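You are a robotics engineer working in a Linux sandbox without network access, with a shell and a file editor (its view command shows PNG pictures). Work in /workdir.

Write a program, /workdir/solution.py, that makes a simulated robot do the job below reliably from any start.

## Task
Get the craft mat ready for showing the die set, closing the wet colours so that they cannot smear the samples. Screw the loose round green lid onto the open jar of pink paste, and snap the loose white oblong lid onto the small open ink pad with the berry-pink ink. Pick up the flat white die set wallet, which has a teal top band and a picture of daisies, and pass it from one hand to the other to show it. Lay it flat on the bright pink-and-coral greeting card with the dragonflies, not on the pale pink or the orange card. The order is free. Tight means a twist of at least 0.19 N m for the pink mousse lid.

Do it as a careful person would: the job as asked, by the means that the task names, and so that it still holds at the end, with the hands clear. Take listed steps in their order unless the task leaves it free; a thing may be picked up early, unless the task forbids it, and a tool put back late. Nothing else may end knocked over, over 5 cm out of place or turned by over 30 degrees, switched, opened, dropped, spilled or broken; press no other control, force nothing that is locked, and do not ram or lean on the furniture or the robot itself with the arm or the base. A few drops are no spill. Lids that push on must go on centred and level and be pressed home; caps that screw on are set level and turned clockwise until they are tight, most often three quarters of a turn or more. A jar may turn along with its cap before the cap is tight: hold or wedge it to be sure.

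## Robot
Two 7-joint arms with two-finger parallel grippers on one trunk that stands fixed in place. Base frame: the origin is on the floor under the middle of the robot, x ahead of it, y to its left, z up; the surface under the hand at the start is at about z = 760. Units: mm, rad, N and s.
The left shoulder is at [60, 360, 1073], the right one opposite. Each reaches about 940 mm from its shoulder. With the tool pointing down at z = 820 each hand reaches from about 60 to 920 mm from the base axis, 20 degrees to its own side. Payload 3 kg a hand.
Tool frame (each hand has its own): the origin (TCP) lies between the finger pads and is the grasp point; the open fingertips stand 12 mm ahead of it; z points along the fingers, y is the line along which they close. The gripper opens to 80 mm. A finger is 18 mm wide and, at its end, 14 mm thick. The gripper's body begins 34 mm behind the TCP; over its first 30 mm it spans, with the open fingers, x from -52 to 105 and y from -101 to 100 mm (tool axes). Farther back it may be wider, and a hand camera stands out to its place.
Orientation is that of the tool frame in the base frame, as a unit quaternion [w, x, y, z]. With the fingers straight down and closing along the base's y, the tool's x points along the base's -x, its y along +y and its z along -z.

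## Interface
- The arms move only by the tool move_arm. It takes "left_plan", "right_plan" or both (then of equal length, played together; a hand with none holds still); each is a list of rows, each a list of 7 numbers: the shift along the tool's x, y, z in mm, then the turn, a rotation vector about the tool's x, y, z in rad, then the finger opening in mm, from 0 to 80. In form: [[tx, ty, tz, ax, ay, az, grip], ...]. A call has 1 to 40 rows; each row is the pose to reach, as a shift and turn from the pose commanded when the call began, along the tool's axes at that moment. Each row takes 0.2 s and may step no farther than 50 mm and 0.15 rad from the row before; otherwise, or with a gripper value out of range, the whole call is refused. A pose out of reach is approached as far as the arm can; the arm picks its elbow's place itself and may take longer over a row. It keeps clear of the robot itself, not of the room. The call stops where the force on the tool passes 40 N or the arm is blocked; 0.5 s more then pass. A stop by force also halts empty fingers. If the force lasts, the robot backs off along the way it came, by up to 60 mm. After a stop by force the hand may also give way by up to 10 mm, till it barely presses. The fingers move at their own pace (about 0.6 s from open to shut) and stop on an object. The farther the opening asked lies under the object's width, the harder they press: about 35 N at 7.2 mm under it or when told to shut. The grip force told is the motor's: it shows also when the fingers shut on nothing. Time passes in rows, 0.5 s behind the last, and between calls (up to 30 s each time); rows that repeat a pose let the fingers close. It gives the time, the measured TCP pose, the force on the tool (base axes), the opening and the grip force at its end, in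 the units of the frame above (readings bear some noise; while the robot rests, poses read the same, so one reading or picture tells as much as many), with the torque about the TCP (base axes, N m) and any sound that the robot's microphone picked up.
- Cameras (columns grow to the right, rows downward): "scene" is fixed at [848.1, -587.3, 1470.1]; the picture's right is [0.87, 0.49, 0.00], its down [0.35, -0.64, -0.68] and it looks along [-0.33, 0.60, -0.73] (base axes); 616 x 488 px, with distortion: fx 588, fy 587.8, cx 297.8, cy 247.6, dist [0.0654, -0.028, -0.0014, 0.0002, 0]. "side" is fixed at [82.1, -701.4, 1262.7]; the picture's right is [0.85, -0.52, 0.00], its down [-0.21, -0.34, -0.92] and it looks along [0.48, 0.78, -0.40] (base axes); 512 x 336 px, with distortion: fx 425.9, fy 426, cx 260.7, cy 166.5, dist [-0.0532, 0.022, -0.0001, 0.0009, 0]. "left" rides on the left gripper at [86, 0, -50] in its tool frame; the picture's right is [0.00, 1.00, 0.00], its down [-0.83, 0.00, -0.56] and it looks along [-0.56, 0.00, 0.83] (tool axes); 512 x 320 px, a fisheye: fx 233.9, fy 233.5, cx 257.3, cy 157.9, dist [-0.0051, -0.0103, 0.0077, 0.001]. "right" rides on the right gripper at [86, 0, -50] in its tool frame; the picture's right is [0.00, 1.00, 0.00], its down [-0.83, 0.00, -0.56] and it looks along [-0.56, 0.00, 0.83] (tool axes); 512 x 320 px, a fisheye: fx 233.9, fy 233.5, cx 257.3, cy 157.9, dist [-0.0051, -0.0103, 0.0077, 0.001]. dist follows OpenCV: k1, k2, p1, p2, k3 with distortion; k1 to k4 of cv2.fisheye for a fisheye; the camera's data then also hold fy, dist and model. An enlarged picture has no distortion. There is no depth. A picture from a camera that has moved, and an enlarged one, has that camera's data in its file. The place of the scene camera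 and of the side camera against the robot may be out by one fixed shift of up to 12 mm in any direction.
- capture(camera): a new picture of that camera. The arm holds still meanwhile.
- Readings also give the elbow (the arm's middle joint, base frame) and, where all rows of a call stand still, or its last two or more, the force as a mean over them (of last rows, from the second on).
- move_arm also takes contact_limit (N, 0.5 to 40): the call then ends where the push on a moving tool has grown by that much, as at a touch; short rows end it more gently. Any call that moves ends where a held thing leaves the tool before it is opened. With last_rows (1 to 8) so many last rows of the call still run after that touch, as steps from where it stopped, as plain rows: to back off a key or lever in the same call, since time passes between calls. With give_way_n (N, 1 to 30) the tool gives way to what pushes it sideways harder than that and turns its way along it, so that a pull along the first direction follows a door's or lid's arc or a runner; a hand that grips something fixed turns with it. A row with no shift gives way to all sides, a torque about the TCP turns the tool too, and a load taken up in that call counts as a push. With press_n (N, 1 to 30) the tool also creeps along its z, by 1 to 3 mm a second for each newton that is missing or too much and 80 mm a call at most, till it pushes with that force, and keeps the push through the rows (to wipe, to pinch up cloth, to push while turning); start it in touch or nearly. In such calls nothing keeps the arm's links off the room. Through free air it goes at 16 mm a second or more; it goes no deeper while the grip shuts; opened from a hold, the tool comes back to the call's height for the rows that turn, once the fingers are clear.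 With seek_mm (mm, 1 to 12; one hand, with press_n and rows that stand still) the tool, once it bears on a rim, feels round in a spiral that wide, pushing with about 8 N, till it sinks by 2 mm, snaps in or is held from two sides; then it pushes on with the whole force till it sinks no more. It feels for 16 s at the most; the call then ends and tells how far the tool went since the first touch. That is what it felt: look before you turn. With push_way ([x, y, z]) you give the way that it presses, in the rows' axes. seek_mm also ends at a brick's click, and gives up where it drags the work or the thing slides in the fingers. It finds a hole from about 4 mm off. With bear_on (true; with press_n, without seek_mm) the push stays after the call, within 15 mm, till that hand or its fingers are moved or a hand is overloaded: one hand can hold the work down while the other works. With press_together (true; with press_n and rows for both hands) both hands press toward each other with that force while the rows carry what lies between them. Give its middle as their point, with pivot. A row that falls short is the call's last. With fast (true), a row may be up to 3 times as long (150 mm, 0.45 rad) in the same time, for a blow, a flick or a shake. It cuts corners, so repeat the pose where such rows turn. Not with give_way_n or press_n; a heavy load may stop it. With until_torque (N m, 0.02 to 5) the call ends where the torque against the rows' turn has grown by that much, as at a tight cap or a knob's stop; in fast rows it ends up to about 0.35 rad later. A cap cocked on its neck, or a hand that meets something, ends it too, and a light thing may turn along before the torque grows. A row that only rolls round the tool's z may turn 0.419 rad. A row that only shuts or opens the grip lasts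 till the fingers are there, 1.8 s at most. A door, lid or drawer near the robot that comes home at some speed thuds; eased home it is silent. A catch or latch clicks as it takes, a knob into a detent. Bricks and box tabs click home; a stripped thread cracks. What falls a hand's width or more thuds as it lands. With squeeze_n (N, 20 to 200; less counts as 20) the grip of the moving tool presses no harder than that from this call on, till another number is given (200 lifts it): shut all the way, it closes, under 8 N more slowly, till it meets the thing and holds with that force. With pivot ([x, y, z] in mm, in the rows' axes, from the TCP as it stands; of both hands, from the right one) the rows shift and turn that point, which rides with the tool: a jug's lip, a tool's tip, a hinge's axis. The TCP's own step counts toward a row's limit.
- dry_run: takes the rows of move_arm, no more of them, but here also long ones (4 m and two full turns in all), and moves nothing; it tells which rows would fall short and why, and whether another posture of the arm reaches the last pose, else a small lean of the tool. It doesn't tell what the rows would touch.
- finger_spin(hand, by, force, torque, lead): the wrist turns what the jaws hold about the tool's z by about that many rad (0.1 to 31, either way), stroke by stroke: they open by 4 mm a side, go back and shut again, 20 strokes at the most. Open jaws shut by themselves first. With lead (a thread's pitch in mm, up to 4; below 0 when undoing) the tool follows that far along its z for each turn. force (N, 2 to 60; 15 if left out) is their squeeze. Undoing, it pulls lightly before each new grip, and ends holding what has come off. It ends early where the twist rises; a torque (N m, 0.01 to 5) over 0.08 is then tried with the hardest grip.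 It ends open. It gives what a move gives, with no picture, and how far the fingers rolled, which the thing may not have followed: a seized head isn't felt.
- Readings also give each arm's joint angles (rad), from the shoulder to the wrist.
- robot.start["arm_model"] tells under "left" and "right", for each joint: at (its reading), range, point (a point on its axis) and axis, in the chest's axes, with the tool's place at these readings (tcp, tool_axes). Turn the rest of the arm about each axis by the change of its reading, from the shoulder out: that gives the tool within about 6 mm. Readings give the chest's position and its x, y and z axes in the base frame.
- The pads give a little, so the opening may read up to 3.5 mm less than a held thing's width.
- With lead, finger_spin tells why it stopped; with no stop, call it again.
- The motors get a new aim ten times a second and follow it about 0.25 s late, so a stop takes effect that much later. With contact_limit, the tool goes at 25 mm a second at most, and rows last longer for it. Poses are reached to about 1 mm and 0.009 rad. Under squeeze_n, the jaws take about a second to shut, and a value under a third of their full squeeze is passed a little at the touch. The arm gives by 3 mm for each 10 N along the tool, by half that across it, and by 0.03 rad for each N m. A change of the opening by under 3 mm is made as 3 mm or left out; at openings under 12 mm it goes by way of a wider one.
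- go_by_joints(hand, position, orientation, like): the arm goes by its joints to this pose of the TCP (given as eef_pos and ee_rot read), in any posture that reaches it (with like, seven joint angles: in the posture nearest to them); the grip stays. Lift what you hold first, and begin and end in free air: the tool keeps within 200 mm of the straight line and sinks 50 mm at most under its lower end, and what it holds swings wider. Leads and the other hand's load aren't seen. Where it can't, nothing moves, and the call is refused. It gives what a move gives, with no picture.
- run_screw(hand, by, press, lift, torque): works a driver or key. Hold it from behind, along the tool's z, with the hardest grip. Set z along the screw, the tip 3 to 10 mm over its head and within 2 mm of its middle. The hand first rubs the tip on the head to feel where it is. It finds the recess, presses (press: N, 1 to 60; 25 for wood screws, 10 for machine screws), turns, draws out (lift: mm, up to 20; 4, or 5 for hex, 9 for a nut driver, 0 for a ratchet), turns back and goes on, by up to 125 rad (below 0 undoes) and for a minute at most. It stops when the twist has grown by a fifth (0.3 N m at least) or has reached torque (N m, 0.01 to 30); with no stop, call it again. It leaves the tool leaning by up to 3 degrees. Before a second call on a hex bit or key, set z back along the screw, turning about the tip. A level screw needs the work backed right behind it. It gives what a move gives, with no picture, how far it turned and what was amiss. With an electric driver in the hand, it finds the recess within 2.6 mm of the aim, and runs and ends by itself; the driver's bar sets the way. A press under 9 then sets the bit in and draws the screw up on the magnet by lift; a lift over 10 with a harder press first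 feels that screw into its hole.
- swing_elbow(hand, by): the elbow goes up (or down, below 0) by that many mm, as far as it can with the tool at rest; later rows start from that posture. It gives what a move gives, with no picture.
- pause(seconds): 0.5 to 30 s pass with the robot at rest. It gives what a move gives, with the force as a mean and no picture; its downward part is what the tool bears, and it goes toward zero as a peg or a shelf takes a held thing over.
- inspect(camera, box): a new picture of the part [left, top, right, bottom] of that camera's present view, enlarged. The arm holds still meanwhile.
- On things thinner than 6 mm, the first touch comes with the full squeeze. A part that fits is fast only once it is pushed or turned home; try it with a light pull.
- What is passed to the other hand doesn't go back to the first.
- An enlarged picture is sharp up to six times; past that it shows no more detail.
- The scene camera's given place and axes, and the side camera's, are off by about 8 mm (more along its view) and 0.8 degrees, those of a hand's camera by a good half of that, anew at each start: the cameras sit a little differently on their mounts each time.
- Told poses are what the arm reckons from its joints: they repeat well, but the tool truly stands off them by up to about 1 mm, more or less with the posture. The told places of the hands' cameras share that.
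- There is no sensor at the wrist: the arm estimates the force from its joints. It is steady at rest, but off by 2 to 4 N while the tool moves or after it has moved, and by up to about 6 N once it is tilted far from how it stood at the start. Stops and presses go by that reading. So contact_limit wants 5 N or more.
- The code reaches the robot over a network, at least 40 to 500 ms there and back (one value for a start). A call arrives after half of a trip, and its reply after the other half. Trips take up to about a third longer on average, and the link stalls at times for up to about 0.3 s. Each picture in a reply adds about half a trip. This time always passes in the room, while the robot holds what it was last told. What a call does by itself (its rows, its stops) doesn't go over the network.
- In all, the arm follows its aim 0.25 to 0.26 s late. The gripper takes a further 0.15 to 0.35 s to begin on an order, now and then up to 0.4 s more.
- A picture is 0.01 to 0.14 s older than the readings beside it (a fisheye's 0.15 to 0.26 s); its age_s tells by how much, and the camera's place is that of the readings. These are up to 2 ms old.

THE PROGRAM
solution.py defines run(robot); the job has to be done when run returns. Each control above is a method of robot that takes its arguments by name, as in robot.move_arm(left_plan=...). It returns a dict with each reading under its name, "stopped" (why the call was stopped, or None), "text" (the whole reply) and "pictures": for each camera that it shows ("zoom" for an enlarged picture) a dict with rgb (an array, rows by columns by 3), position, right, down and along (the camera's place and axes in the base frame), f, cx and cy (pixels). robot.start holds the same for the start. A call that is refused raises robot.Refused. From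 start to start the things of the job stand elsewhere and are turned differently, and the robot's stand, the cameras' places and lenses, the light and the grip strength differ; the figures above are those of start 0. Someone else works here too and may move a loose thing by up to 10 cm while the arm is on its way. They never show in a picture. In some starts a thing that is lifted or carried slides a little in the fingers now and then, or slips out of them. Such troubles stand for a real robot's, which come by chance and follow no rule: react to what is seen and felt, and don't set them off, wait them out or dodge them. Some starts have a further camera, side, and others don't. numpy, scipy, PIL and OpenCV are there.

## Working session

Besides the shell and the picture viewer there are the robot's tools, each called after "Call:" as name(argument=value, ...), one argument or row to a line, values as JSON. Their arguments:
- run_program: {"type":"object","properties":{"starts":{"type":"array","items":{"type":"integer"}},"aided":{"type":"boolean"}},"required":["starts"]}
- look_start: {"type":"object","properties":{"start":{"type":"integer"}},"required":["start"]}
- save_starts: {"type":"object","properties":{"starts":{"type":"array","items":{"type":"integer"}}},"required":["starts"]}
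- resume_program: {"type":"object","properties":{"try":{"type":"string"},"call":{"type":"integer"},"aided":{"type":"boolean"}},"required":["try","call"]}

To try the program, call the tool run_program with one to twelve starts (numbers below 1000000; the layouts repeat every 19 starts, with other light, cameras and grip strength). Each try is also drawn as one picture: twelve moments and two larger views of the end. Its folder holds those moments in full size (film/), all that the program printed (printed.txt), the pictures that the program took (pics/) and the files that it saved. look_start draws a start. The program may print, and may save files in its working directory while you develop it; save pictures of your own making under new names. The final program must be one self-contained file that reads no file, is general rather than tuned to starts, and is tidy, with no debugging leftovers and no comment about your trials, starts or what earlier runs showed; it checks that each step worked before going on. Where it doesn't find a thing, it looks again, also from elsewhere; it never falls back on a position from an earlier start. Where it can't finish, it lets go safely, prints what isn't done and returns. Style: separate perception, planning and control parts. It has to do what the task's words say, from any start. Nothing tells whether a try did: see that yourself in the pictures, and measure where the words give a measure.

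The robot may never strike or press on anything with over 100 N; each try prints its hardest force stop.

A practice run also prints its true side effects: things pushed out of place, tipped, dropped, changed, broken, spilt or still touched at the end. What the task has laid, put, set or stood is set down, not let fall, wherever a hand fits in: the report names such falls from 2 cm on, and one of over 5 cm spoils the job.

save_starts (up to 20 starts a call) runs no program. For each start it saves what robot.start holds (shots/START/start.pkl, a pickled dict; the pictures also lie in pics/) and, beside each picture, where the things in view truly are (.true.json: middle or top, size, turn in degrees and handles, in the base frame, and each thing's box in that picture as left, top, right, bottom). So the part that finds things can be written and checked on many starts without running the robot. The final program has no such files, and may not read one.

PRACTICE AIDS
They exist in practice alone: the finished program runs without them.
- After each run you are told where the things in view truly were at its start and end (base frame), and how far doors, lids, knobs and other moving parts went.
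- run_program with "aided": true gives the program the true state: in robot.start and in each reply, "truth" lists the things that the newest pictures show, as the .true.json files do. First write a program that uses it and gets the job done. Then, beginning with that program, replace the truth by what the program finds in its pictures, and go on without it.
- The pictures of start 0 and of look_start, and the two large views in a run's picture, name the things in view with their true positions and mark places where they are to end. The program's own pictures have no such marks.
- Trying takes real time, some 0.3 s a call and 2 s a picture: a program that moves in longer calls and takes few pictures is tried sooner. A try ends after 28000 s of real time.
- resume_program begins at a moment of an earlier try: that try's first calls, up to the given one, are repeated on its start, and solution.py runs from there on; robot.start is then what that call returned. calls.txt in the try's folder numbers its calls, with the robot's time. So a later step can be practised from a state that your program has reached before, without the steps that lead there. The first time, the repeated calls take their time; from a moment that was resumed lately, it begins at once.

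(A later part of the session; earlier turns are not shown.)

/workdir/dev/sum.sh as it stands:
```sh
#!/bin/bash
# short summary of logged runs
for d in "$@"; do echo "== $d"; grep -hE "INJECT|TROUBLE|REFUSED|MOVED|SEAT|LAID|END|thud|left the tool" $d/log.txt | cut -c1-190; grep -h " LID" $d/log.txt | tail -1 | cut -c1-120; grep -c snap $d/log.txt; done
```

Call:
run_program(
  starts=[420,421,422,424,425,426,427,431,433,437],
)

```text
start 420: the program ran to its end; ended at 449 s after 230 calls; force stops 0; side effects: none; picture: runs/029_start420/film.png
truly, at the start (base frame, mm): pink mousse jar middle [783.0, -204.0, 784.0], turned -113.0 degrees; pink dye ink pad middle [539.0, -157.0, 773.0], turned -66.0 degrees; die set wallet middle [362.0, 130.0, 848.0], turned -90.0 degrees; dragonfly greeting card middle [646.0, 99.0, 769.0], turned -85.0 degrees; pink blending tool middle [580.0, -305.0, 796.0], turned -90.0 degrees; white blending tool middle [650.0, -302.0, 796.0], turned -90.0 degrees; yellow blending tool middle [510.0, -305.0, 796.0], turned -90.0 degrees; punch lever middle [699.0, -390.0, 807.0], turned to -0.0 degrees (shut 0.0, open 15.0); yellow pigment pad lid middle [669.0, -168.0, 815.0], turned -119.0 degrees; yellow pigment ink pad middle [669.0, -168.0, 809.0], turned -119.0 degrees; wooden stamp middle [550.0, -390.0, 772.0], turned -96.0 degrees; coral dye pad lid middle [556.0, -194.0, 778.0], turned -66.0 degrees; red pigment pad lid middle [670.0, -166.0, 797.0], turned -114.0 degrees; flower folder flap middle [639.0, 254.0, 774.0], turned to -0.0 degrees (shut 0.0, open 178.0); flower embossing folder middle [639.0, 254.0, 772.0], turned -68.0 degrees; coral dye ink pad middle [556.0, -194.0, 773.0], turned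 -66.0 degrees
truly, at the end (base frame, mm): pink mousse jar middle [783.0, -203.0, 784.0], turned -120.0 degrees; pink dye ink pad middle [539.0, -156.0, 773.0], turned -66.0 degrees; die set wallet middle [646.0, 92.0, 775.0], turned -86.0 degrees; dragonfly greeting card middle [646.0, 99.0, 770.0], turned -84.0 degrees; wooden stamp middle [485.0, -405.0, 772.0], turned -82.0 degrees; yellow blending tool middle [510.0, -305.0, 796.0], turned -90.0 degrees; wooden stamp middle [550.0, -390.0, 772.0], turned -96.0 degrees; pink blending tool middle [580.0, -305.0, 796.0], turned -90.0 degrees; peach card blank front middle [560.0, 515.0, 764.0], turned to 2.4 degrees (shut 0.0, open 178.0); peach card blank middle [560.0, 515.0, 760.0], turned -92.0 degrees; cream card panel middle [545.0, -535.0, 760.0], turned -87.0 degrees; leaf folder flap middle [607.0, 289.0, 769.0], turned to -0.0 degrees (shut 0.0, open 178.0); leaf embossing folder middle [607.0, 289.0, 767.0], turned -59.0 degrees; white blending tool middle [650.0, -302.0, 796.0], turned -90.0 degrees; coral dye pad lid middle [556.0, -194.0, 778.0], turned -66.0 degrees; punch lever middle [699.0, -390.0, 807.0], turned to -0.0 degrees (shut 0.0, open 15.0)
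truly, parts that move: punch lever turns from 0 (shut) to 15 (open) degrees: -0 at the start, -0 to -0 on the way, -0 at the end; flower folder flap turns from 0 (shut) to 178 (open) degrees: -0 at the start, -0 to -0 on the way, -0 at the end; leaf folder flap turns from 0 (shut) to 178 (open) degrees: -0 at the start, -0 to -0 on the way, -0 at the end; dragonfly greeting card front turns from 0 (shut) to 178 (open) degrees: -0 at the start, -0 to -0 on the way, -0 at the end; die wallet cover turns from 0 (shut) to 178 (open) degrees: -0 at the start, -0 to -0 on the way, -0 at the end; pale pink greeting card front turns from 0 (shut) to 178 (open) degrees: -0 at the start, -0 to -0 on the way, -0 at the end; orange card flap turns from 0 (shut) to 178 (open) degrees: -0 at the start, -0 to -0 on the way, -0 at the end; peach card blank front turns from 0 (shut) to 178 (open) degrees: 2.4 at the start, 2.4 to 2.4 on the way, 2.4 at the end

start 421: the program ran to its end; ended at 374 s after 222 calls; force stops 0; side effects: none; picture: runs/029_start421/film.png
truly, at the start (base frame, mm): pink mousse jar middle [771.0, -224.0, 784.0], turned 90.0 degrees; pink dye ink pad middle [539.0, -157.0, 773.0], turned -66.0 degrees; die set wallet middle [362.0, 130.0, 848.0], turned -90.0 degrees; dragonfly greeting card middle [646.0, 99.0, 769.0], turned -85.0 degrees; yellow blending tool middle [510.0, -305.0, 796.0], turned -90.0 degrees; pink blending tool middle [580.0, -305.0, 796.0], turned -90.0 degrees; coral dye pad lid middle [556.0, -194.0, 778.0], turned -66.0 degrees; coral dye ink pad middle [556.0, -194.0, 773.0], turned -66.0 degrees; die wallet cover middle [362.0, 130.0, 850.0], turned to -0.0 degrees (shut 0.0, open 178.0);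 pink dye pad lid middle [400.0, -170.0, 766.0], turned -90.0 degrees; white blending tool middle [650.0, -302.0, 796.0], turned -90.0 degrees; wooden stamp middle [550.0, -390.0, 772.0], turned -96.0 degrees; wooden stamp middle [485.0, -405.0, 772.0], turned -82.0 degrees; flower folder flap middle [639.0, 254.0, 774.0], turned to -0.0 degrees (shut 0.0, open 178.0); yellow pigment pad lid middle [670.0, -168.0, 815.0], turned -119.0 degrees; leaf folder flap middle [607.0, 289.0, 769.0], turned to -0.0 degrees (shut 0.0, open 178.0)
truly, at the end (base frame, mm): pink mousse jar middle [771.0, -222.0, 784.0], turned 88.0 degrees; pink dye ink pad middle [539.0, -156.0, 773.0], turned -66.0 degrees; die set wallet middle [647.0, 94.0, 775.0], turned -85.0 degrees; dragonfly greeting card middle [646.0, 99.0, 770.0], turned -85.0 degrees; wooden stamp middle [485.0, -405.0, 772.0], turned -82.0 degrees; yellow blending tool middle [510.0, -305.0, 796.0], turned -90.0 degrees; wooden stamp middle [550.0, -390.0, 772.0], turned -96.0 degrees; pink blending tool middle [580.0, -305.0, 796.0], turned -90.0 degrees; peach card blank front middle [560.0, 515.0, 764.0], turned to 2.4 degrees (shut 0.0, open 178.0); peach card blank middle [560.0, 515.0, 760.0], turned -92.0 degrees; cream card panel middle [545.0, -535.0, 760.0], turned -87.0 degrees; leaf folder flap middle [607.0, 289.0, 769.0], turned to -0.0 degrees (shut 0.0, open 178.0); leaf embossing folder middle [607.0, 289.0, 767.0], turned -59.0 degrees; white blending tool middle [650.0, -302.0, 796.0], turned -90.0 degrees; coral dye pad lid middle [556.0, -194.0, 778.0], turned -66.0 degrees; punch lever middle [699.0, -390.0, 807.0], turned to -0.0 degrees (shut 0.0, open 15.0)
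truly, parts that move: die wallet cover turns from 0 (shut) to 178 (open) degrees: -0 at the start, -0.1 to -0 on the way, -0 at the end; flower folder flap turns from 0 (shut) to 178 (open) degrees: -0 at the start, -0 to -0 on the way, -0 at the end; leaf folder flap turns from 0 (shut) to 178 (open) degrees: -0 at the start, -0 to -0 on the way, -0 at the end; dragonfly greeting card front turns from 0 (shut) to 178 (open) degrees: -0 at the start, -0 to -0 on the way, -0 at the end; pale pink greeting card front turns from 0 (shut) to 178 (open) degrees: -0 at the start, -0 to -0 on the way, -0 at the end; orange card flap turns from 0 (shut) to 178 (open) degrees: -0 at the start, -0 to -0 on the way, -0 at the end; peach card blank front turns from 0 (shut) to 178 (open) degrees: 2.4 at the start, 2.4 to 2.4 on the way, 2.4 at the end; punch lever turns from 0 (shut) to 15 (open) degrees: -0 at the start, -0 to -0 on the way, -0 at the end

start 422: the program ran to its end; ended at 418 s after 235 calls; force stops 0; side effects: none; picture: runs/029_start422/film.png
truly, at the start (base frame, mm): pink mousse jar middle [832.0, -103.0, 784.0], turned 1.0 degrees; pink dye ink pad middle [589.0, -107.0, 773.0], turned -66.0 degrees; die set wallet middle [412.0, 180.0, 848.0], turned -90.0 degrees; dragonfly greeting card middle [696.0, 149.0, 769.0], turned -85.0 degrees; yellow pigment pad lid middle [719.0, -118.0, 815.0], turned -119.0 degrees; pink blending tool middle [630.0, -255.0, 796.0], turned -90.0 degrees; white blending tool middle [700.0, -252.0, 796.0], turned -90.0 degrees; yellow pigment ink pad middle [719.0, -118.0, 809.0], turned -119.0 degrees; red pigment pad lid middle [720.0, -116.0, 797.0], turned -114.0 degrees; yellow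 blending tool middle [560.0, -255.0, 796.0], turned -90.0 degrees; coral dye pad lid middle [606.0, -144.0, 778.0], turned -66.0 degrees; red pigment ink pad middle [720.0, -116.0, 791.0], turned -114.0 degrees; coral dye ink pad middle [606.0, -144.0, 773.0], turned -66.0 degrees; punch lever middle [749.0, -340.0, 807.0], turned to -0.0 degrees (shut 0.0, open 15.0); green pigment pad lid middle [718.0, -113.0, 779.0], turned -112.0 degrees; green pigment ink pad middle [718.0, -113.0, 773.0], turned -112.0 degrees
truly, at the end (base frame, mm): pink mousse jar middle [832.0, -103.0, 784.0], turned -8.0 degrees; pink dye ink pad middle [589.0, -106.0, 773.0], turned -66.0 degrees; die set wallet middle [698.0, 144.0, 775.0], turned -87.0 degrees; dragonfly greeting card middle [696.0, 149.0, 770.0], turned -84.0 degrees; wooden stamp middle [535.0, -355.0, 772.0], turned -82.0 degrees; yellow blending tool middle [560.0, -255.0, 796.0], turned -90.0 degrees; wooden stamp middle [600.0, -340.0, 772.0], turned -96.0 degrees; wooden card rack middle [440.0, 180.0, 803.0], turned -90.0 degrees; cream card panel middle [595.0, -485.0, 760.0], turned -87.0 degrees; pink blending tool middle [630.0, -255.0, 796.0], turned -90.0 degrees; peach card blank front middle [610.0, 565.0, 764.0], turned to 2.4 degrees (shut 0.0, open 178.0); peach card blank middle [610.0, 565.0, 760.0], turned -92.0 degrees; leaf folder flap middle [657.0, 339.0, 769.0], turned to -0.0 degrees (shut 0.0, open 178.0); leaf embossing folder middle [657.0, 339.0, 767.0], turned -59.0 degrees; blue cleaning cloth middle [358.0, -692.0, 761.0], its own corners [[251.0, -595.0, 761.0], [259.0, -793.0, 761.0], [458.0, -785.0, 761.0], [450.0, -588.0, 761.0]], 100% lying open; flower folder flap middle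 [689.0, 304.0, 774.0], turned to -0.0 degrees (shut 0.0, open 178.0)
truly, parts that move: punch lever turns from 0 (shut) to 15 (open) degrees: -0 at the start, -0 to -0 on the way, -0 at the end; dragonfly greeting card front turns from 0 (shut) to 178 (open) degrees: -0 at the start, -0 to -0 on the way, -0 at the end; flower folder flap turns from 0 (shut) to 178 (open) degrees: -0 at the start, -0 to -0 on the way, -0 at the end; die wallet cover turns from 0 (shut) to 178 (open) degrees: -0 at the start, -0 to -0 on the way, -0 at the end; leaf folder flap turns from 0 (shut) to 178 (open) degrees: -0 at the start, -0 to -0 on the way, -0 at the end; orange card flap turns from 0 (shut) to 178 (open) degrees: -0 at the start, -0 to -0 on the way, -0 at the end; white card blank front turns from 0 (shut) to 178 (open) degrees: 2.4 at the start, 2.4 to 2.4 on the way, 2.4 at the end; pale pink greeting card front turns from 0 (shut) to 178 (open) degrees: -0 at the start, -0 to -0 on the way, -0 at the end

start 424: the program ran to its end; ended at 423 s after 249 calls; force stops 0; side effects: none; picture: runs/029_start424/film.png
truly, at the start (base frame, mm): pink mousse jar middle [832.0, -60.0, 784.0], turned -138.0 degrees; pink dye ink pad middle [589.0, -57.0, 773.0], turned -66.0 degrees; die set wallet middle [413.0, 230.0, 848.0], turned -90.0 degrees; dragonfly greeting card middle [697.0, 199.0, 769.0], turned -85.0 degrees; pink blending tool middle [630.0, -205.0, 796.0], turned -90.0 degrees; white blending tool middle [700.0, -202.0, 796.0], turned -90.0 degrees; punch lever middle [749.0, -290.0, 807.0], turned to -0.0 degrees (shut 0.0, open 15.0); die wallet cover middle [413.0, 230.0, 850.0], turned to -0.0 degrees (shut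 0.0, open 178.0); yellow blending tool middle [560.0, -205.0, 796.0], turned -90.0 degrees; wooden stamp middle [600.0, -290.0, 772.0], turned -96.0 degrees; yellow pigment pad lid middle [719.0, -68.0, 815.0], turned -119.0 degrees; flower punch middle [750.0, -290.0, 778.0], turned -90.0 degrees; wooden card rack middle [440.0, 230.0, 803.0], turned -90.0 degrees; yellow pigment ink pad middle [719.0, -68.0, 809.0], turned -119.0 degrees; coral dye pad lid middle [606.0, -94.0, 778.0], turned -66.0 degrees; red pigment pad lid middle [720.0, -66.0, 797.0], turned -114.0 degrees
truly, at the end (base frame, mm): pink mousse jar middle [833.0, -60.0, 784.0], turned 179.0 degrees; pink dye ink pad middle [589.0, -55.0, 773.0], turned -66.0 degrees; die set wallet middle [697.0, 193.0, 775.0], turned -86.0 degrees; dragonfly greeting card middle [696.0, 199.0, 770.0], turned -85.0 degrees; wooden card rack middle [440.0, 230.0, 803.0], turned -90.0 degrees; wooden stamp middle [535.0, -305.0, 772.0], turned -82.0 degrees; cream card panel middle [595.0, -435.0, 760.0], turned -87.0 degrees; wooden stamp middle [600.0, -290.0, 772.0], turned -96.0 degrees; blue cleaning cloth middle [358.0, -642.0, 761.0], its own corners [[251.0, -545.0, 761.0], [259.0, -743.0, 761.0], [458.0, -735.0, 761.0], [450.0, -538.0, 761.0]], 100% lying open; yellow blending tool middle [560.0, -205.0, 796.0], turned -90.0 degrees; leaf folder flap middle [657.0, 389.0, 769.0], turned to -0.0 degrees (shut 0.0, open 178.0); leaf embossing folder middle [657.0, 389.0, 767.0], turned -59.0 degrees; white card blank front middle [585.0, -610.0, 764.0], turned to 2.4 degrees (shut 0.0, open 178.0); white card blank middle [585.0, -610.0, 760.0], turned -92.0 degrees; peach card blank front middle [610.0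, 615.0, 764.0], turned to 2.4 degrees (shut 0.0, open 178.0); flower folder flap middle [689.0, 354.0, 774.0], turned to -0.0 degrees (shut 0.0, open 178.0)
truly, parts that move: punch lever turns from 0 (shut) to 15 (open) degrees: -0 at the start, -0 to -0 on the way, -0 at the end; die wallet cover turns from 0 (shut) to 178 (open) degrees: -0 at the start, -0.1 to -0 on the way, -0 at the end; flower folder flap turns from 0 (shut) to 178 (open) degrees: -0 at the start, -0 to -0 on the way, -0 at the end; leaf folder flap turns from 0 (shut) to 178 (open) degrees: -0 at the start, -0 to -0 on the way, -0 at the end; dragonfly greeting card front turns from 0 (shut) to 178 (open) degrees: -0 at the start, -0 to -0 on the way, -0 at the end; orange card flap turns from 0 (shut) to 178 (open) degrees: -0 at the start, -0 to -0 on the way, -0 at the end; white card blank front turns from 0 (shut) to 178 (open) degrees: 2.4 at the start, 2.4 to 2.4 on the way, 2.4 at the end; pale pink greeting card front turns from 0 (shut) to 178 (open) degrees: -0 at the start, -0 to -0 on the way, -0 at the end

start 425: the program ran to its end; ended at 438 s after 244 calls; force stops 0; side effects: none; picture: runs/029_start425/film.png
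truly, at the start (base frame, mm): pink mousse jar middle [832.0, -172.0, 784.0], turned -16.0 degrees; pink dye ink pad middle [589.0, -107.0, 773.0], turned -66.0 degrees; die set wallet middle [412.0, 180.0, 848.0], turned -90.0 degrees; dragonfly greeting card middle [696.0, 149.0, 769.0], turned -85.0 degrees; die wallet cover middle [412.0, 180.0, 850.0], turned to -0.0 degrees (shut 0.0, open 178.0); wooden card rack middle [440.0, 180.0, 803.0], turned -90.0 degrees; yellow blending tool middle [560.0, -255.0, 796.0], turned -90.0 degrees; pink blending tool middle [630.0, -255.0, 796.0], turned -90.0 degrees; coral dye pad lid middle [606.0, -144.0, 778.0], turned -66.0 degrees; coral dye ink pad middle [606.0, -144.0, 773.0], turned -66.0 degrees; pink dye pad lid middle [450.0, -120.0, 766.0], turned -90.0 degrees; wooden stamp middle [535.0, -355.0, 772.0], turned -82.0 degrees; wooden stamp middle [600.0, -340.0, 772.0], turned -96.0 degrees; dragonfly greeting card front middle [696.0, 149.0, 771.0], turned to -0.0 degrees (shut 0.0, open 178.0); white blending tool middle [700.0, -252.0, 796.0], turned -90.0 degrees; flower folder flap middle [689.0, 304.0, 774.0], turned to -0.0 degrees (shut 0.0, open 178.0)
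truly, at the end (base frame, mm): pink mousse jar middle [832.0, -171.0, 784.0], turned -25.0 degrees; pink dye ink pad middle [590.0, -106.0, 773.0], turned -66.0 degrees; die set wallet middle [696.0, 144.0, 775.0], turned -85.0 degrees; dragonfly greeting card middle [696.0, 149.0, 770.0], turned -85.0 degrees; wooden stamp middle [535.0, -355.0, 772.0], turned -82.0 degrees; yellow blending tool middle [560.0, -255.0, 796.0], turned -90.0 degrees; wooden stamp middle [600.0, -340.0, 772.0], turned -96.0 degrees; cream card panel middle [595.0, -485.0, 760.0], turned -87.0 degrees; wooden card rack middle [440.0, 180.0, 803.0], turned -90.0 degrees; pink blending tool middle [630.0, -255.0, 796.0], turned -90.0 degrees; peach card blank front middle [610.0, 565.0, 764.0], turned to 2.4 degrees (shut 0.0, open 178.0); peach card blank middle [610.0, 565.0, 760.0], turned -92.0 degrees; leaf folder flap middle [657.0, 339.0, 769.0], turned to -0.0 degrees (shut 0.0, open 178.0); leaf embossing folder middle [657.0, 339.0, 767.0], turned -59.0 degrees; blue cleaning cloth middle [358.0, -692.0, 761.0], its own corners [[251.0, -595.0, 761.0], [259.0, -793.0, 761.0], [458.0, -785.0, 761.0], [450.0, -588.0, 761.0]], 100% lying open; flower folder flap middle [689.0, 304.0, 774.0], turned to -0.0 degrees (shut 0.0, open 178.0)
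truly, parts that move: die wallet cover turns from 0 (shut) to 178 (open) degrees: -0 at the start, -0 to -0 on the way, -0 at the end; dragonfly greeting card front turns from 0 (shut) to 178 (open) degrees: -0 at the start, -0 to -0 on the way, -0 at the end; flower folder flap turns from 0 (shut) to 178 (open) degrees: -0 at the start, -0 to -0 on the way, -0 at the end; leaf folder flap turns from 0 (shut) to 178 (open) degrees: -0 at the start, -0 to -0 on the way, -0 at the end; orange card flap turns from 0 (shut) to 178 (open) degrees: -0 at the start, -0 to -0 on the way, -0 at the end; white card blank front turns from 0 (shut) to 178 (open) degrees: 2.4 at the start, 2.4 to 2.4 on the way, 2.4 at the end; pale pink greeting card front turns from 0 (shut) to 178 (open) degrees: -0 at the start, -0 to -0 on the way, -0 at the end; peach card blank front turns from 0 (shut) to 178 (open) degrees: 2.4 at the start, 2.4 to 2.4 on the way, 2.4 at the end

start 426: the program ran to its end; ended at 437 s after 249 calls; force stops 0; side effects: none; picture: runs/029_start426/film.png
truly, at the start (base frame, mm): pink mousse jar middle [853.0, -82.0, 784.0], turned -99.0 degrees; pink dye ink pad middle [589.0, -107.0, 773.0], turned -66.0 degrees; die set wallet middle [412.0, 180.0, 848.0], turned -90.0 degrees; dragonfly greeting card middle [696.0, 149.0, 769.0], turned -85.0 degrees; pink blending tool middle [630.0, -255.0, 796.0], turned -90.0 degrees; yellow blending tool middle [560.0, -255.0, 796.0], turned -90.0 degrees; wooden stamp middle [600.0, -340.0, 772.0], turned -96.0 degrees; white blending tool middle [700.0, -252.0, 796.0], turned -90.0 degrees; punch lever middle [749.0, -340.0, 807.0], turned to -0.0 degrees (shut 0.0, open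 15.0); wooden stamp middle [535.0, -355.0, 772.0], turned -82.0 degrees; die wallet cover middle [412.0, 180.0, 850.0], turned to -0.0 degrees (shut 0.0, open 178.0); coral dye pad lid middle [606.0, -144.0, 778.0], turned -66.0 degrees; flower punch middle [750.0, -340.0, 778.0], turned -90.0 degrees; coral dye ink pad middle [606.0, -144.0, 773.0], turned -66.0 degrees; yellow pigment pad lid middle [719.0, -118.0, 815.0], turned -119.0 degrees; yellow pigment ink pad middle [719.0, -118.0, 809.0], turned -119.0 degrees
truly, at the end (base frame, mm): pink mousse jar middle [854.0, -82.0, 784.0], turned -155.0 degrees; pink dye ink pad middle [590.0, -106.0, 773.0], turned -65.0 degrees; die set wallet middle [695.0, 143.0, 775.0], turned -86.0 degrees; dragonfly greeting card middle [696.0, 149.0, 770.0], turned -85.0 degrees; wooden stamp middle [535.0, -355.0, 772.0], turned -82.0 degrees; yellow blending tool middle [560.0, -255.0, 796.0], turned -90.0 degrees; wooden stamp middle [600.0, -340.0, 772.0], turned -96.0 degrees; cream card panel middle [595.0, -485.0, 760.0], turned -87.0 degrees; wooden card rack middle [440.0, 180.0, 803.0], turned -90.0 degrees; pink blending tool middle [630.0, -255.0, 796.0], turned -90.0 degrees; peach card blank front middle [610.0, 565.0, 764.0], turned to 2.4 degrees (shut 0.0, open 178.0); peach card blank middle [610.0, 565.0, 760.0], turned -92.0 degrees; leaf folder flap middle [657.0, 339.0, 769.0], turned to -0.0 degrees (shut 0.0, open 178.0); leaf embossing folder middle [657.0, 339.0, 767.0], turned -59.0 degrees; blue cleaning cloth middle [358.0, -692.0, 761.0], its own corners [[251.0, -595.0, 761.0], [259.0, -793.0, 761.0], [458.0, -785.0, 761.0], [450.0, -588.0, 761.0]], 100% lying open; flower folder flap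 middle [689.0, 304.0, 774.0], turned to -0.0 degrees (shut 0.0, open 178.0)
truly, parts that move: punch lever turns from 0 (shut) to 15 (open) degrees: -0 at the start, -0 to -0 on the way, -0 at the end; die wallet cover turns from 0 (shut) to 178 (open) degrees: -0 at the start, -0 to -0 on the way, -0 at the end; flower folder flap turns from 0 (shut) to 178 (open) degrees: -0 at the start, -0 to -0 on the way, -0 at the end; leaf folder flap turns from 0 (shut) to 178 (open) degrees: -0 at the start, -0 to -0 on the way, -0 at the end; dragonfly greeting card front turns from 0 (shut) to 178 (open) degrees: -0 at the start, -0 to -0 on the way, -0 at the end; white card blank front turns from 0 (shut) to 178 (open) degrees: 2.4 at the start, 2.4 to 2.4 on the way, 2.4 at the end; pale pink greeting card front turns from 0 (shut) to 178 (open) degrees: -0 at the start, -0 to -0 on the way, -0 at the end; orange card flap turns from 0 (shut) to 178 (open) degrees: -0 at the start, -0 to -0 on the way, -0 at the end

start 427: the program ran to its end; ended at 465 s after 248 calls; force stops 0; side effects: none; picture: runs/029_start427/film.png
truly, at the start (base frame, mm): pink mousse jar middle [836.0, -92.0, 784.0], turned 30.0 degrees; pink dye ink pad middle [589.0, -107.0, 773.0], turned -66.0 degrees; die set wallet middle [412.0, 180.0, 848.0], turned -90.0 degrees; dragonfly greeting card middle [696.0, 149.0, 769.0], turned -85.0 degrees; die wallet cover middle [412.0, 180.0, 850.0], turned to -0.0 degrees (shut 0.0, open 178.0); wooden card rack middle [440.0, 180.0, 803.0], turned -90.0 degrees; yellow blending tool middle [560.0, -255.0, 796.0], turned -90.0 degrees; pink dye pad lid middle [450.0, -120.0, 766.0], turned -90.0 degrees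; coral dye pad lid middle [606.0, -144.0, 778.0], turned -66.0 degrees; coral dye ink pad middle [606.0, -144.0, 773.0], turned -66.0 degrees; pink blending tool middle [630.0, -255.0, 796.0], turned -90.0 degrees; yellow pigment pad lid middle [719.0, -118.0, 815.0], turned -119.0 degrees; leaf folder flap middle [657.0, 339.0, 769.0], turned to -0.0 degrees (shut 0.0, open 178.0); leaf embossing folder middle [657.0, 339.0, 767.0], turned -59.0 degrees; pink mousse lid middle [450.0, 0.0, 767.0], turned -90.0 degrees; yellow pigment ink pad middle [719.0, -118.0, 809.0], turned -119.0 degrees
truly, at the end (base frame, mm): pink mousse jar middle [837.0, -92.0, 784.0], turned 10.0 degrees; pink dye ink pad middle [588.0, -107.0, 773.0], turned -66.0 degrees; die set wallet middle [696.0, 143.0, 775.0], turned -85.0 degrees; dragonfly greeting card middle [696.0, 149.0, 770.0], turned -85.0 degrees; wooden stamp middle [535.0, -355.0, 772.0], turned -82.0 degrees; yellow blending tool middle [560.0, -255.0, 796.0], turned -90.0 degrees; wooden stamp middle [600.0, -340.0, 772.0], turned -96.0 degrees; wooden card rack middle [440.0, 180.0, 803.0], turned -90.0 degrees; cream card panel middle [595.0, -485.0, 760.0], turned -87.0 degrees; pink blending tool middle [630.0, -255.0, 796.0], turned -90.0 degrees; peach card blank front middle [610.0, 565.0, 764.0], turned to 2.4 degrees (shut 0.0, open 178.0); peach card blank middle [610.0, 565.0, 760.0], turned -92.0 degrees; leaf folder flap middle [657.0, 339.0, 769.0], turned to -0.0 degrees (shut 0.0, open 178.0); leaf embossing folder middle [657.0, 339.0, 767.0], turned -59.0 degrees; blue cleaning cloth middle [358.0, -692.0, 761.0], its own corners [[251.0, -595.0, 761.0], [259.0, -793.0, 761.0], [458.0, -785.0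, 761.0], [450.0, -588.0, 761.0]], 100% lying open; flower folder flap middle [689.0, 304.0, 774.0], turned to -0.0 degrees (shut 0.0, open 178.0)
truly, parts that move: die wallet cover turns from 0 (shut) to 178 (open) degrees: -0 at the start, -0 to -0 on the way, -0 at the end; leaf folder flap turns from 0 (shut) to 178 (open) degrees: -0 at the start, -0 to -0 on the way, -0 at the end; flower folder flap turns from 0 (shut) to 178 (open) degrees: -0 at the start, -0 to -0 on the way, -0 at the end; dragonfly greeting card front turns from 0 (shut) to 178 (open) degrees: -0 at the start, -0 to -0 on the way, -0 at the end; white card blank front turns from 0 (shut) to 178 (open) degrees: 2.4 at the start, 2.4 to 2.4 on the way, 2.4 at the end; pale pink greeting card front turns from 0 (shut) to 178 (open) degrees: -0 at the start, -0 to -0 on the way, -0 at the end; orange card flap turns from 0 (shut) to 178 (open) degrees: -0 at the start, -0 to -0 on the way, -0 at the end; peach card blank front turns from 0 (shut) to 178 (open) degrees: 2.4 at the start, 2.4 to 2.4 on the way, 2.4 at the end

start 431: the program ran to its end; ended at 423 s after 230 calls; force stops 0; side effects: none; picture: runs/029_start431/film.png
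truly, at the start (base frame, mm): pink mousse jar middle [782.0, -194.0, 784.0], turned -141.0 degrees; pink dye ink pad middle [539.0, -157.0, 773.0], turned -66.0 degrees; die set wallet middle [362.0, 130.0, 848.0], turned -90.0 degrees; dragonfly greeting card middle [646.0, 99.0, 769.0], turned -85.0 degrees; yellow blending tool middle [510.0, -305.0, 796.0], turned -90.0 degrees; pink blending tool middle [580.0, -305.0, 796.0], turned -90.0 degrees; coral dye pad lid middle [556.0, -194.0, 778.0], turned -66.0 degrees; coral dye ink pad middle [556.0, -194.0, 773.0], turned -66.0 degrees; yellow pigment pad lid middle [669.0, -168.0, 815.0], turned -119.0 degrees; pink dye pad lid middle [400.0, -170.0, 766.0], turned -90.0 degrees; white blending tool middle [650.0, -302.0, 796.0], turned -90.0 degrees; yellow pigment ink pad middle [669.0, -168.0, 809.0], turned -119.0 degrees; wooden stamp middle [550.0, -390.0, 772.0], turned -96.0 degrees; wooden stamp middle [485.0, -405.0, 772.0], turned -82.0 degrees; red pigment pad lid middle [670.0, -166.0, 797.0], turned -114.0 degrees; red pigment ink pad middle [670.0, -166.0, 791.0], turned -114.0 degrees
truly, at the end (base frame, mm): pink mousse jar middle [784.0, -192.0, 784.0], turned -178.0 degrees; pink dye ink pad middle [540.0, -156.0, 773.0], turned -66.0 degrees; die set wallet middle [649.0, 92.0, 775.0], turned -86.0 degrees; dragonfly greeting card middle [646.0, 98.0, 770.0], turned -85.0 degrees; wooden stamp middle [485.0, -405.0, 772.0], turned -82.0 degrees; yellow blending tool middle [510.0, -305.0, 796.0], turned -90.0 degrees; wooden stamp middle [550.0, -390.0, 772.0], turned -96.0 degrees; pink blending tool middle [580.0, -305.0, 796.0], turned -90.0 degrees; peach card blank front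 middle [560.0, 515.0, 764.0], turned to 2.4 degrees (shut 0.0, open 178.0); cream card panel middle [545.0, -535.0, 760.0], turned -87.0 degrees; peach card blank middle [560.0, 515.0, 760.0], turned -92.0 degrees; leaf folder flap middle [607.0, 289.0, 769.0], turned to -0.0 degrees (shut 0.0, open 178.0); leaf embossing folder middle [607.0, 289.0, 767.0], turned -59.0 degrees; white blending tool middle [650.0, -302.0, 796.0], turned -90.0 degrees; coral dye pad lid middle [556.0, -194.0, 778.0], turned -66.0 degrees; punch lever middle [699.0, -390.0, 807.0], turned to -0.0 degrees (shut 0.0, open 15.0)
truly, parts that move: die wallet cover turns from 0 (shut) to 178 (open) degrees: -0 at the start, -0 to -0 on the way, -0 at the end; dragonfly greeting card front turns from 0 (shut) to 178 (open) degrees: -0 at the start, -0 to -0 on the way, -0 at the end; orange card flap turns from 0 (shut) to 178 (open) degrees: -0 at the start, -0 to -0 on the way, -0 at the end; flower folder flap turns from 0 (shut) to 178 (open) degrees: -0 at the start, -0 to -0 on the way, -0 at the end; leaf folder flap turns from 0 (shut) to 178 (open) degrees: -0 at the start, -0 to -0 on the way, -0 at the end; pale pink greeting card front turns from 0 (shut) to 178 (open) degrees: -0 at the start, -0 to -0 on the way, -0 at the end; peach card blank front turns from 0 (shut) to 178 (open) degrees: 2.4 at the start, 2.4 to 2.4 on the way, 2.4 at the end; punch lever turns from 0 (shut) to 15 (open) degrees: -0 at the start, -0 to -0 on the way, -0 at the end

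start 433: the program ran to its end; ended at 407 s after 236 calls; force stops 0; side effects: none; picture: runs/029_start433/film.png
truly, at the start (base frame, mm): pink mousse jar middle [889.0, -105.0, 784.0], turned 56.0 degrees; pink dye ink pad middle [639.0, -57.0, 773.0], turned -66.0 degrees; die set wallet middle [462.0, 230.0, 848.0], turned -90.0 degrees; dragonfly greeting card middle [746.0, 199.0, 769.0], turned -85.0 degrees; yellow blending tool middle [610.0, -205.0, 796.0], turned -90.0 degrees; wooden stamp middle [585.0, -305.0, 772.0], turned -82.0 degrees; wooden stamp middle [650.0, -290.0, 772.0], turned -96.0 degrees; pink blending tool middle [680.0, -205.0, 796.0], turned -90.0 degrees; white blending tool middle [750.0, -202.0, 796.0], turned -90.0 degrees; punch lever middle [799.0, -290.0, 807.0], turned to -0.0 degrees (shut 0.0, open 15.0); die wallet cover middle [462.0, 230.0, 850.0], turned to -0.0 degrees (shut 0.0, open 178.0); coral dye pad lid middle [656.0, -94.0, 778.0], turned -66.0 degrees; coral dye ink pad middle [656.0, -94.0, 773.0], turned -66.0 degrees; cream card panel middle [645.0, -435.0, 760.0], turned -87.0 degrees; flower punch middle [800.0, -290.0, 778.0], turned -90.0 degrees; pink dye pad lid middle [500.0, -70.0, 766.0], turned -90.0 degrees
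truly, at the end (base frame, mm): pink mousse jar middle [889.0, -105.0, 784.0], turned 50.0 degrees; pink dye ink pad middle [639.0, -56.0, 773.0], turned -66.0 degrees; die set wallet middle [746.0, 194.0, 775.0], turned -86.0 degrees; dragonfly greeting card middle [746.0, 199.0, 770.0], turned -85.0 degrees; wooden card rack middle [490.0, 230.0, 803.0], turned -90.0 degrees; wooden stamp middle [585.0, -305.0, 772.0], turned -82.0 degrees; blue cleaning cloth middle [408.0, -642.0, 761.0], its own corners [[301.0, -545.0, 761.0], [309.0, -743.0, 761.0], [508.0, -735.0, 761.0], [500.0, -538.0, 761.0]], 100% lying open; cream card panel middle [645.0, -435.0, 760.0], turned -87.0 degrees; wooden stamp middle [650.0, -290.0, 772.0], turned -96.0 degrees; yellow blending tool middle [610.0, -205.0, 796.0], turned -90.0 degrees; white card blank front middle [635.0, -610.0, 764.0], turned to 2.4 degrees (shut 0.0, open 178.0); leaf folder flap middle [707.0, 389.0, 769.0], turned to -0.0 degrees (shut 0.0, open 178.0); white card blank middle [635.0, -610.0, 760.0], turned -92.0 degrees; leaf embossing folder middle [707.0, 389.0, 767.0], turned -59.0 degrees; peach card blank front middle [660.0, 615.0, 764.0], turned to 2.4 degrees (shut 0.0, open 178.0); peach card blank middle [660.0, 615.0, 760.0], turned -92.0 degrees
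truly, parts that move: punch lever turns from 0 (shut) to 15 (open) degrees: -0 at the start, -0 to -0 on the way, -0 at the end; die wallet cover turns from 0 (shut) to 178 (open) degrees: -0 at the start, -0 to -0 on the way, -0 at the end; flower folder flap turns from 0 (shut) to 178 (open) degrees: -0 at the start, -0 to -0 on the way, -0 at the end; leaf folder flap turns from 0 (shut) to 178 (open) degrees: -0 at the start, -0 to -0 on the way, -0 at the end; dragonfly greeting card front turns from 0 (shut) to 178 (open) degrees: -0 at the start, -0 to -0 on the way, -0 at the end; white card blank front turns from 0 (shut) to 178 (open) degrees: 2.4 at the start, 2.4 to 2.4 on the way, 2.4 at the end; orange card flap turns from 0 (shut) to 178 (open) degrees: -0 at the start, -0 to -0 on the way, -0 at the end; pale pink greeting card front turns from 0 (shut) to 178 (open) degrees: -0 at the start, -0 to -0 on the way, -0 at the end

start 437: the program ran to its end; ended at 436 s after 244 calls; force stops 0; side effects: none; picture: runs/029_start437/film.png
truly, at the start (base frame, mm): pink mousse jar middle [786.0, -202.0, 784.0], turned 152.0 degrees; pink dye ink pad middle [539.0, -157.0, 773.0], turned -66.0 degrees; die set wallet middle [362.0, 130.0, 848.0], turned -90.0 degrees; dragonfly greeting card middle [646.0, 99.0, 769.0], turned -85.0 degrees; yellow blending tool middle [510.0, -305.0, 796.0], turned -90.0 degrees; pink blending tool middle [580.0, -305.0, 796.0], turned -90.0 degrees; wooden stamp middle [550.0, -390.0, 772.0], turned -96.0 degrees; white blending tool middle [650.0, -302.0, 796.0], turned -90.0 degrees; wooden stamp middle [485.0, -405.0, 772.0], turned -82.0 degrees; coral dye pad lid middle [556.0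, -194.0, 778.0], turned -66.0 degrees; coral dye ink pad middle [556.0, -194.0, 773.0], turned -66.0 degrees; punch lever middle [699.0, -390.0, 807.0], turned to -0.0 degrees (shut 0.0, open 15.0); yellow pigment pad lid middle [670.0, -168.0, 815.0], turned -119.0 degrees; yellow pigment ink pad middle [670.0, -168.0, 809.0], turned -119.0 degrees; red pigment pad lid middle [670.0, -166.0, 797.0], turned -114.0 degrees; flower folder flap middle [639.0, 254.0, 774.0], turned to -0.0 degrees (shut 0.0, open 178.0)
truly, at the end (base frame, mm): pink mousse jar middle [788.0, -200.0, 784.0], turned 115.0 degrees; pink dye ink pad middle [540.0, -156.0, 773.0], turned -66.0 degrees; die set wallet middle [646.0, 92.0, 775.0], turned -86.0 degrees; dragonfly greeting card middle [646.0, 99.0, 770.0], turned -84.0 degrees; wooden stamp middle [485.0, -405.0, 772.0], turned -82.0 degrees; yellow blending tool middle [510.0, -305.0, 796.0], turned -90.0 degrees; wooden stamp middle [550.0, -390.0, 772.0], turned -96.0 degrees; pink blending tool middle [580.0, -305.0, 796.0], turned -90.0 degrees; peach card blank front middle [560.0, 515.0, 764.0], turned to 2.4 degrees (shut 0.0, open 178.0); peach card blank middle [560.0, 515.0, 760.0], turned -92.0 degrees; cream card panel middle [545.0, -535.0, 760.0], turned -87.0 degrees; leaf folder flap middle [607.0, 289.0, 769.0], turned to -0.0 degrees (shut 0.0, open 178.0); leaf embossing folder middle [607.0, 289.0, 767.0], turned -59.0 degrees; white blending tool middle [650.0, -302.0, 796.0], turned -90.0 degrees; coral dye pad lid middle [556.0, -194.0, 778.0], turned -66.0 degrees; punch lever middle [699.0, -390.0, 807.0], turned to -0.0 degrees (shut 0.0, open 15.0)
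truly, parts that move: punch lever turns from 0 (shut) to 15 (open) degrees: -0 at the start, -0 to -0 on the way, -0 at the end; flower folder flap turns from 0 (shut) to 178 (open) degrees: -0 at the start, -0 to -0 on the way, -0 at the end; dragonfly greeting card front turns from 0 (shut) to 178 (open) degrees: -0 at the start, -0 to -0 on the way, -0 at the end; leaf folder flap turns from 0 (shut) to 178 (open) degrees: -0 at the start, -0 to -0 on the way, -0 at the end; pale pink greeting card front turns from 0 (shut) to 178 (open) degrees: -0 at the start, -0 to -0 on the way, -0 at the end; die wallet cover turns from 0 (shut) to 178 (open) degrees: -0 at the start, -0.1 to -0 on the way, -0 at the end; orange card flap turns from 0 (shut) to 178 (open) degrees: -0 at the start, -0 to -0 on the way, -0 at the end; peach card blank front turns from 0 (shut) to 178 (open) degrees: 2.4 at the start, 2.4 to 2.4 on the way, 2.4 at the end
```

```bash
cd /workdir; cp -r src /tmp/src_v5; bash dev/sum.sh runs/029_* 2>&1; for r in runs/029_*; do echo $r; cat $r/printed.txt; grep LID $r/log.txt | awk '{printf "%s/%s ", $(NF-2), $NF}'; echo; grep -c snap $r/log.txt; grep -c "out of reach" $r/log.txt; done
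```

```text
== runs/029_start420
 52  102.1 SEAT white lid [-0.2   0.63  5.62] 0.08083112242800233
 79  149.0 SEAT green lid [ 0.18 -0.15  7.18] 0.27776911159742596
229  445.5 LAID <[646.3  91.8 776.2] yaw 5.2 tilt 2.1> <[644.6  97.8 773.8] yaw 5.2 tilt 0.0>
230  448.9 END 358
189  358.2 LID [0.37 0.74 4.19] sunk 3.0 twist 0.26
1
== runs/029_start421
 54   91.4 SEAT white lid [0.33 0.29 6.16] 0.17635906346672298
 84  136.8 SEAT green lid [-0.15  0.46  7.54] 0.3043538678129686
221  370.7 LAID <[647.8  95.3 776. ] yaw 5.5 tilt 2.5> <[646.5 100.  775.2] yaw 5.4 tilt 0.0>
222  373.6 END 318
180  296.3 LID [0.84 1.63 4.91] sunk 2.6 twist 0.25
1
== runs/029_start422
 52   95.9 SEAT white lid [0.07 0.25 5.6 ] 0.08305356029708238
 80  138.8 SEAT green lid [0.32 0.06 6.61] 0.3325893786469488
234  414.5 LAID <[699.1 145.1 776.7] yaw 4.2 tilt 2.0> <[696.  149.3 773.5] yaw 5.1 tilt 0.0>
235  417.8 END 313
194  338.3 LID [0.05 0.13 3.82] sunk 2.8 twist 0.3
1
== runs/029_start424
 54   94.8 SEAT white lid [0.27 0.88 6.31] 0.24067598359018144
 63  105.8 SEAT white lid [0.59 1.37 6.42] 0.11690794702832928
 90  146.4 SEAT green lid [ 0.02 -0.2   7.02] 0.2974911757060335
248  419.6 LAID <[697.5 193.7 776.4] yaw 5.4 tilt 2.3> <[695.1 199.2 774.2] yaw 5.3 tilt 0.0>
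249  422.6 END 341
208  345.1 LID [0.88 0.66 4.  ] sunk 3.0 twist 0.2
1
== runs/029_start425
 55   99.7 SEAT white lid [-0.03  0.63  5.92] 0.07969364544981526
 64  111.3 SEAT white lid [0.49 0.79 5.76] 0.060254036417248386
 91  154.2 SEAT green lid [-0.15 -0.17  7.03] 0.15505005938615568
243  434.9 LAID <[697.  145.2 776.3] yaw 5.8 tilt 2.7> <[695.3 150.1 773. ] yaw 5.4 tilt 0.0>
244  438.4 END 350
203  355.3 LID [0.14 0.62 4.23] sunk 2.8 twist 0.21
1
== runs/029_start426
 53   94.0 SEAT white lid [0.85 0.63 5.57] 0.07350514514237581
 80  135.0 SEAT green lid [0.3  0.23 7.41] 0.2854051443550995
248  433.9 LAID <[696.3 143.3 776. ] yaw 4.7 tilt 1.9> <[695.5 149.  773.2] yaw 5.1 tilt 0.0>
249  437.1 END 344
207  355.7 LID [1.07 0.21 4.3 ] sunk 3.1 twist 0.22
1
== runs/029_start427
 54  100.5 SEAT white lid [-0.65 -0.55  5.58] 0.012115882072956873
 82  146.2 SEAT green lid [-1.58  0.06  6.73] 0.19297491209880543
247  461.0 LAID <[696.1 143.8 778.7] yaw 5.9 tilt 1.5> <[695.4 149.8 774.2] yaw 5.2 tilt 0.0>
248  464.5 END 368
206  376.4 LID [0.52 0.45 3.61] sunk 3.1 twist 0.3
1
== runs/029_start431
 53   98.3 SEAT white lid [0.72 0.36 5.87] 0.058680914448500376
 81  143.1 SEAT green lid [-0.46  0.33  7.04] 0.19681922437632474
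229  419.2 LAID <[649.5  93.3 777.1] yaw 4.3 tilt 1.9> <[645.6  99.4 773.5] yaw 5.2 tilt 0.0>
230  422.4 END 324
189  338.0 LID [1.41 1.91 3.75] sunk 3.3 twist 0.24
1
== runs/029_start433
 54   93.7 SEAT white lid [-0.43  0.95  5.54] 0.13301428433817913
 81  134.4 SEAT green lid [-0.15 -0.17  6.09] 0.3495950035142298
235  403.6 LAID <[746.9 194.1 777.7] yaw 4.8 tilt 1.4> <[743.6 198.8 773.6] yaw 5.3 tilt 0.0>
236  406.9 END 339
195  327.9 LID [0.63 0.28 3.23] sunk 2.9 twist 0.21
1
== runs/029_start437
 54   98.2 SEAT white lid [ 0.52 -0.26  5.27] 0.04970736985570301
 63  109.8 SEAT white lid [0.9  0.39 5.34] 0.09543644379020702
 91  155.2 SEAT green lid [-0.04  0.1   7.42] 0.3565000319011967
243  432.8 LAID <[647.4  92.9 776.9] yaw 4.6 tilt 2.2> <[645.6  99.  773.8] yaw 5.2 tilt 0.0>
244  436.1 END 355
203  354.0 LID [1.72 1.41 4.21] sunk 3.2 twist 0.24
1
runs/029_start420
0.0/0.0 0.6/0.07 0.9/0.03 1.1/-0.01 1.7/-0.02 2.2/0.01 2.4/0.03 3.0/0.12 3.0/0.26 
1
0
runs/029_start421
-0.1/0.0 0.6/0.01 0.7/0.04 1.0/0.03 1.5/0.04 2.1/0.03 2.1/0.08 2.6/0.25 
1
0
runs/029_start422
0.0/0.0 0.6/-0.03 0.6/-0.01 1.0/0.04 1.5/-0.01 2.1/-0.03 2.6/-0.01 2.9/0.13 2.8/0.3 
1
0
runs/029_start424
-0.1/0.0 0.4/0.03 0.8/-0.02 1.2/-0.04 1.5/-0.03 2.2/0.01 2.5/-0.02 2.9/0.07 3.0/0.2 
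1
0
runs/029_start425
-0.0/0.0 0.4/0.0 0.6/0.02 1.0/-0.01 1.4/-0.02 2.1/0.03 2.4/-0.02 2.6/0.14 2.8/0.21 
1
0
runs/029_start426
0.0/0.0 0.7/0.0 0.8/-0.05 1.2/0.01 1.7/-0.01 2.2/0.0 2.5/0.06 2.7/0.06 3.0/0.16 3.1/0.22 
1
0
runs/029_start427
-0.1/0.0 0.7/-0.01 0.8/0.04 1.1/-0.02 1.7/-0.02 2.1/0.01 2.6/-0.04 2.6/0.1 2.8/0.19 3.1/0.3 
1
0
runs/029_start431
0.0/0.0 0.7/-0.01 0.7/0.0 1.5/0.01 1.7/0.03 2.2/0.0 2.4/0.01 3.1/0.08 3.3/0.24 
1
0
runs/029_start433
0.0/0.0 0.4/0.03 0.8/0.01 1.1/-0.01 1.7/-0.04 2.1/0.01 2.3/0.04 2.7/0.12 2.9/0.21 
1
0
runs/029_start437
0.1/0.0 0.6/0.01 0.9/0.05 1.1/0.01 1.9/0.01 2.3/0.04 2.5/0.0 3.0/0.08 3.2/0.24 
1
0
```

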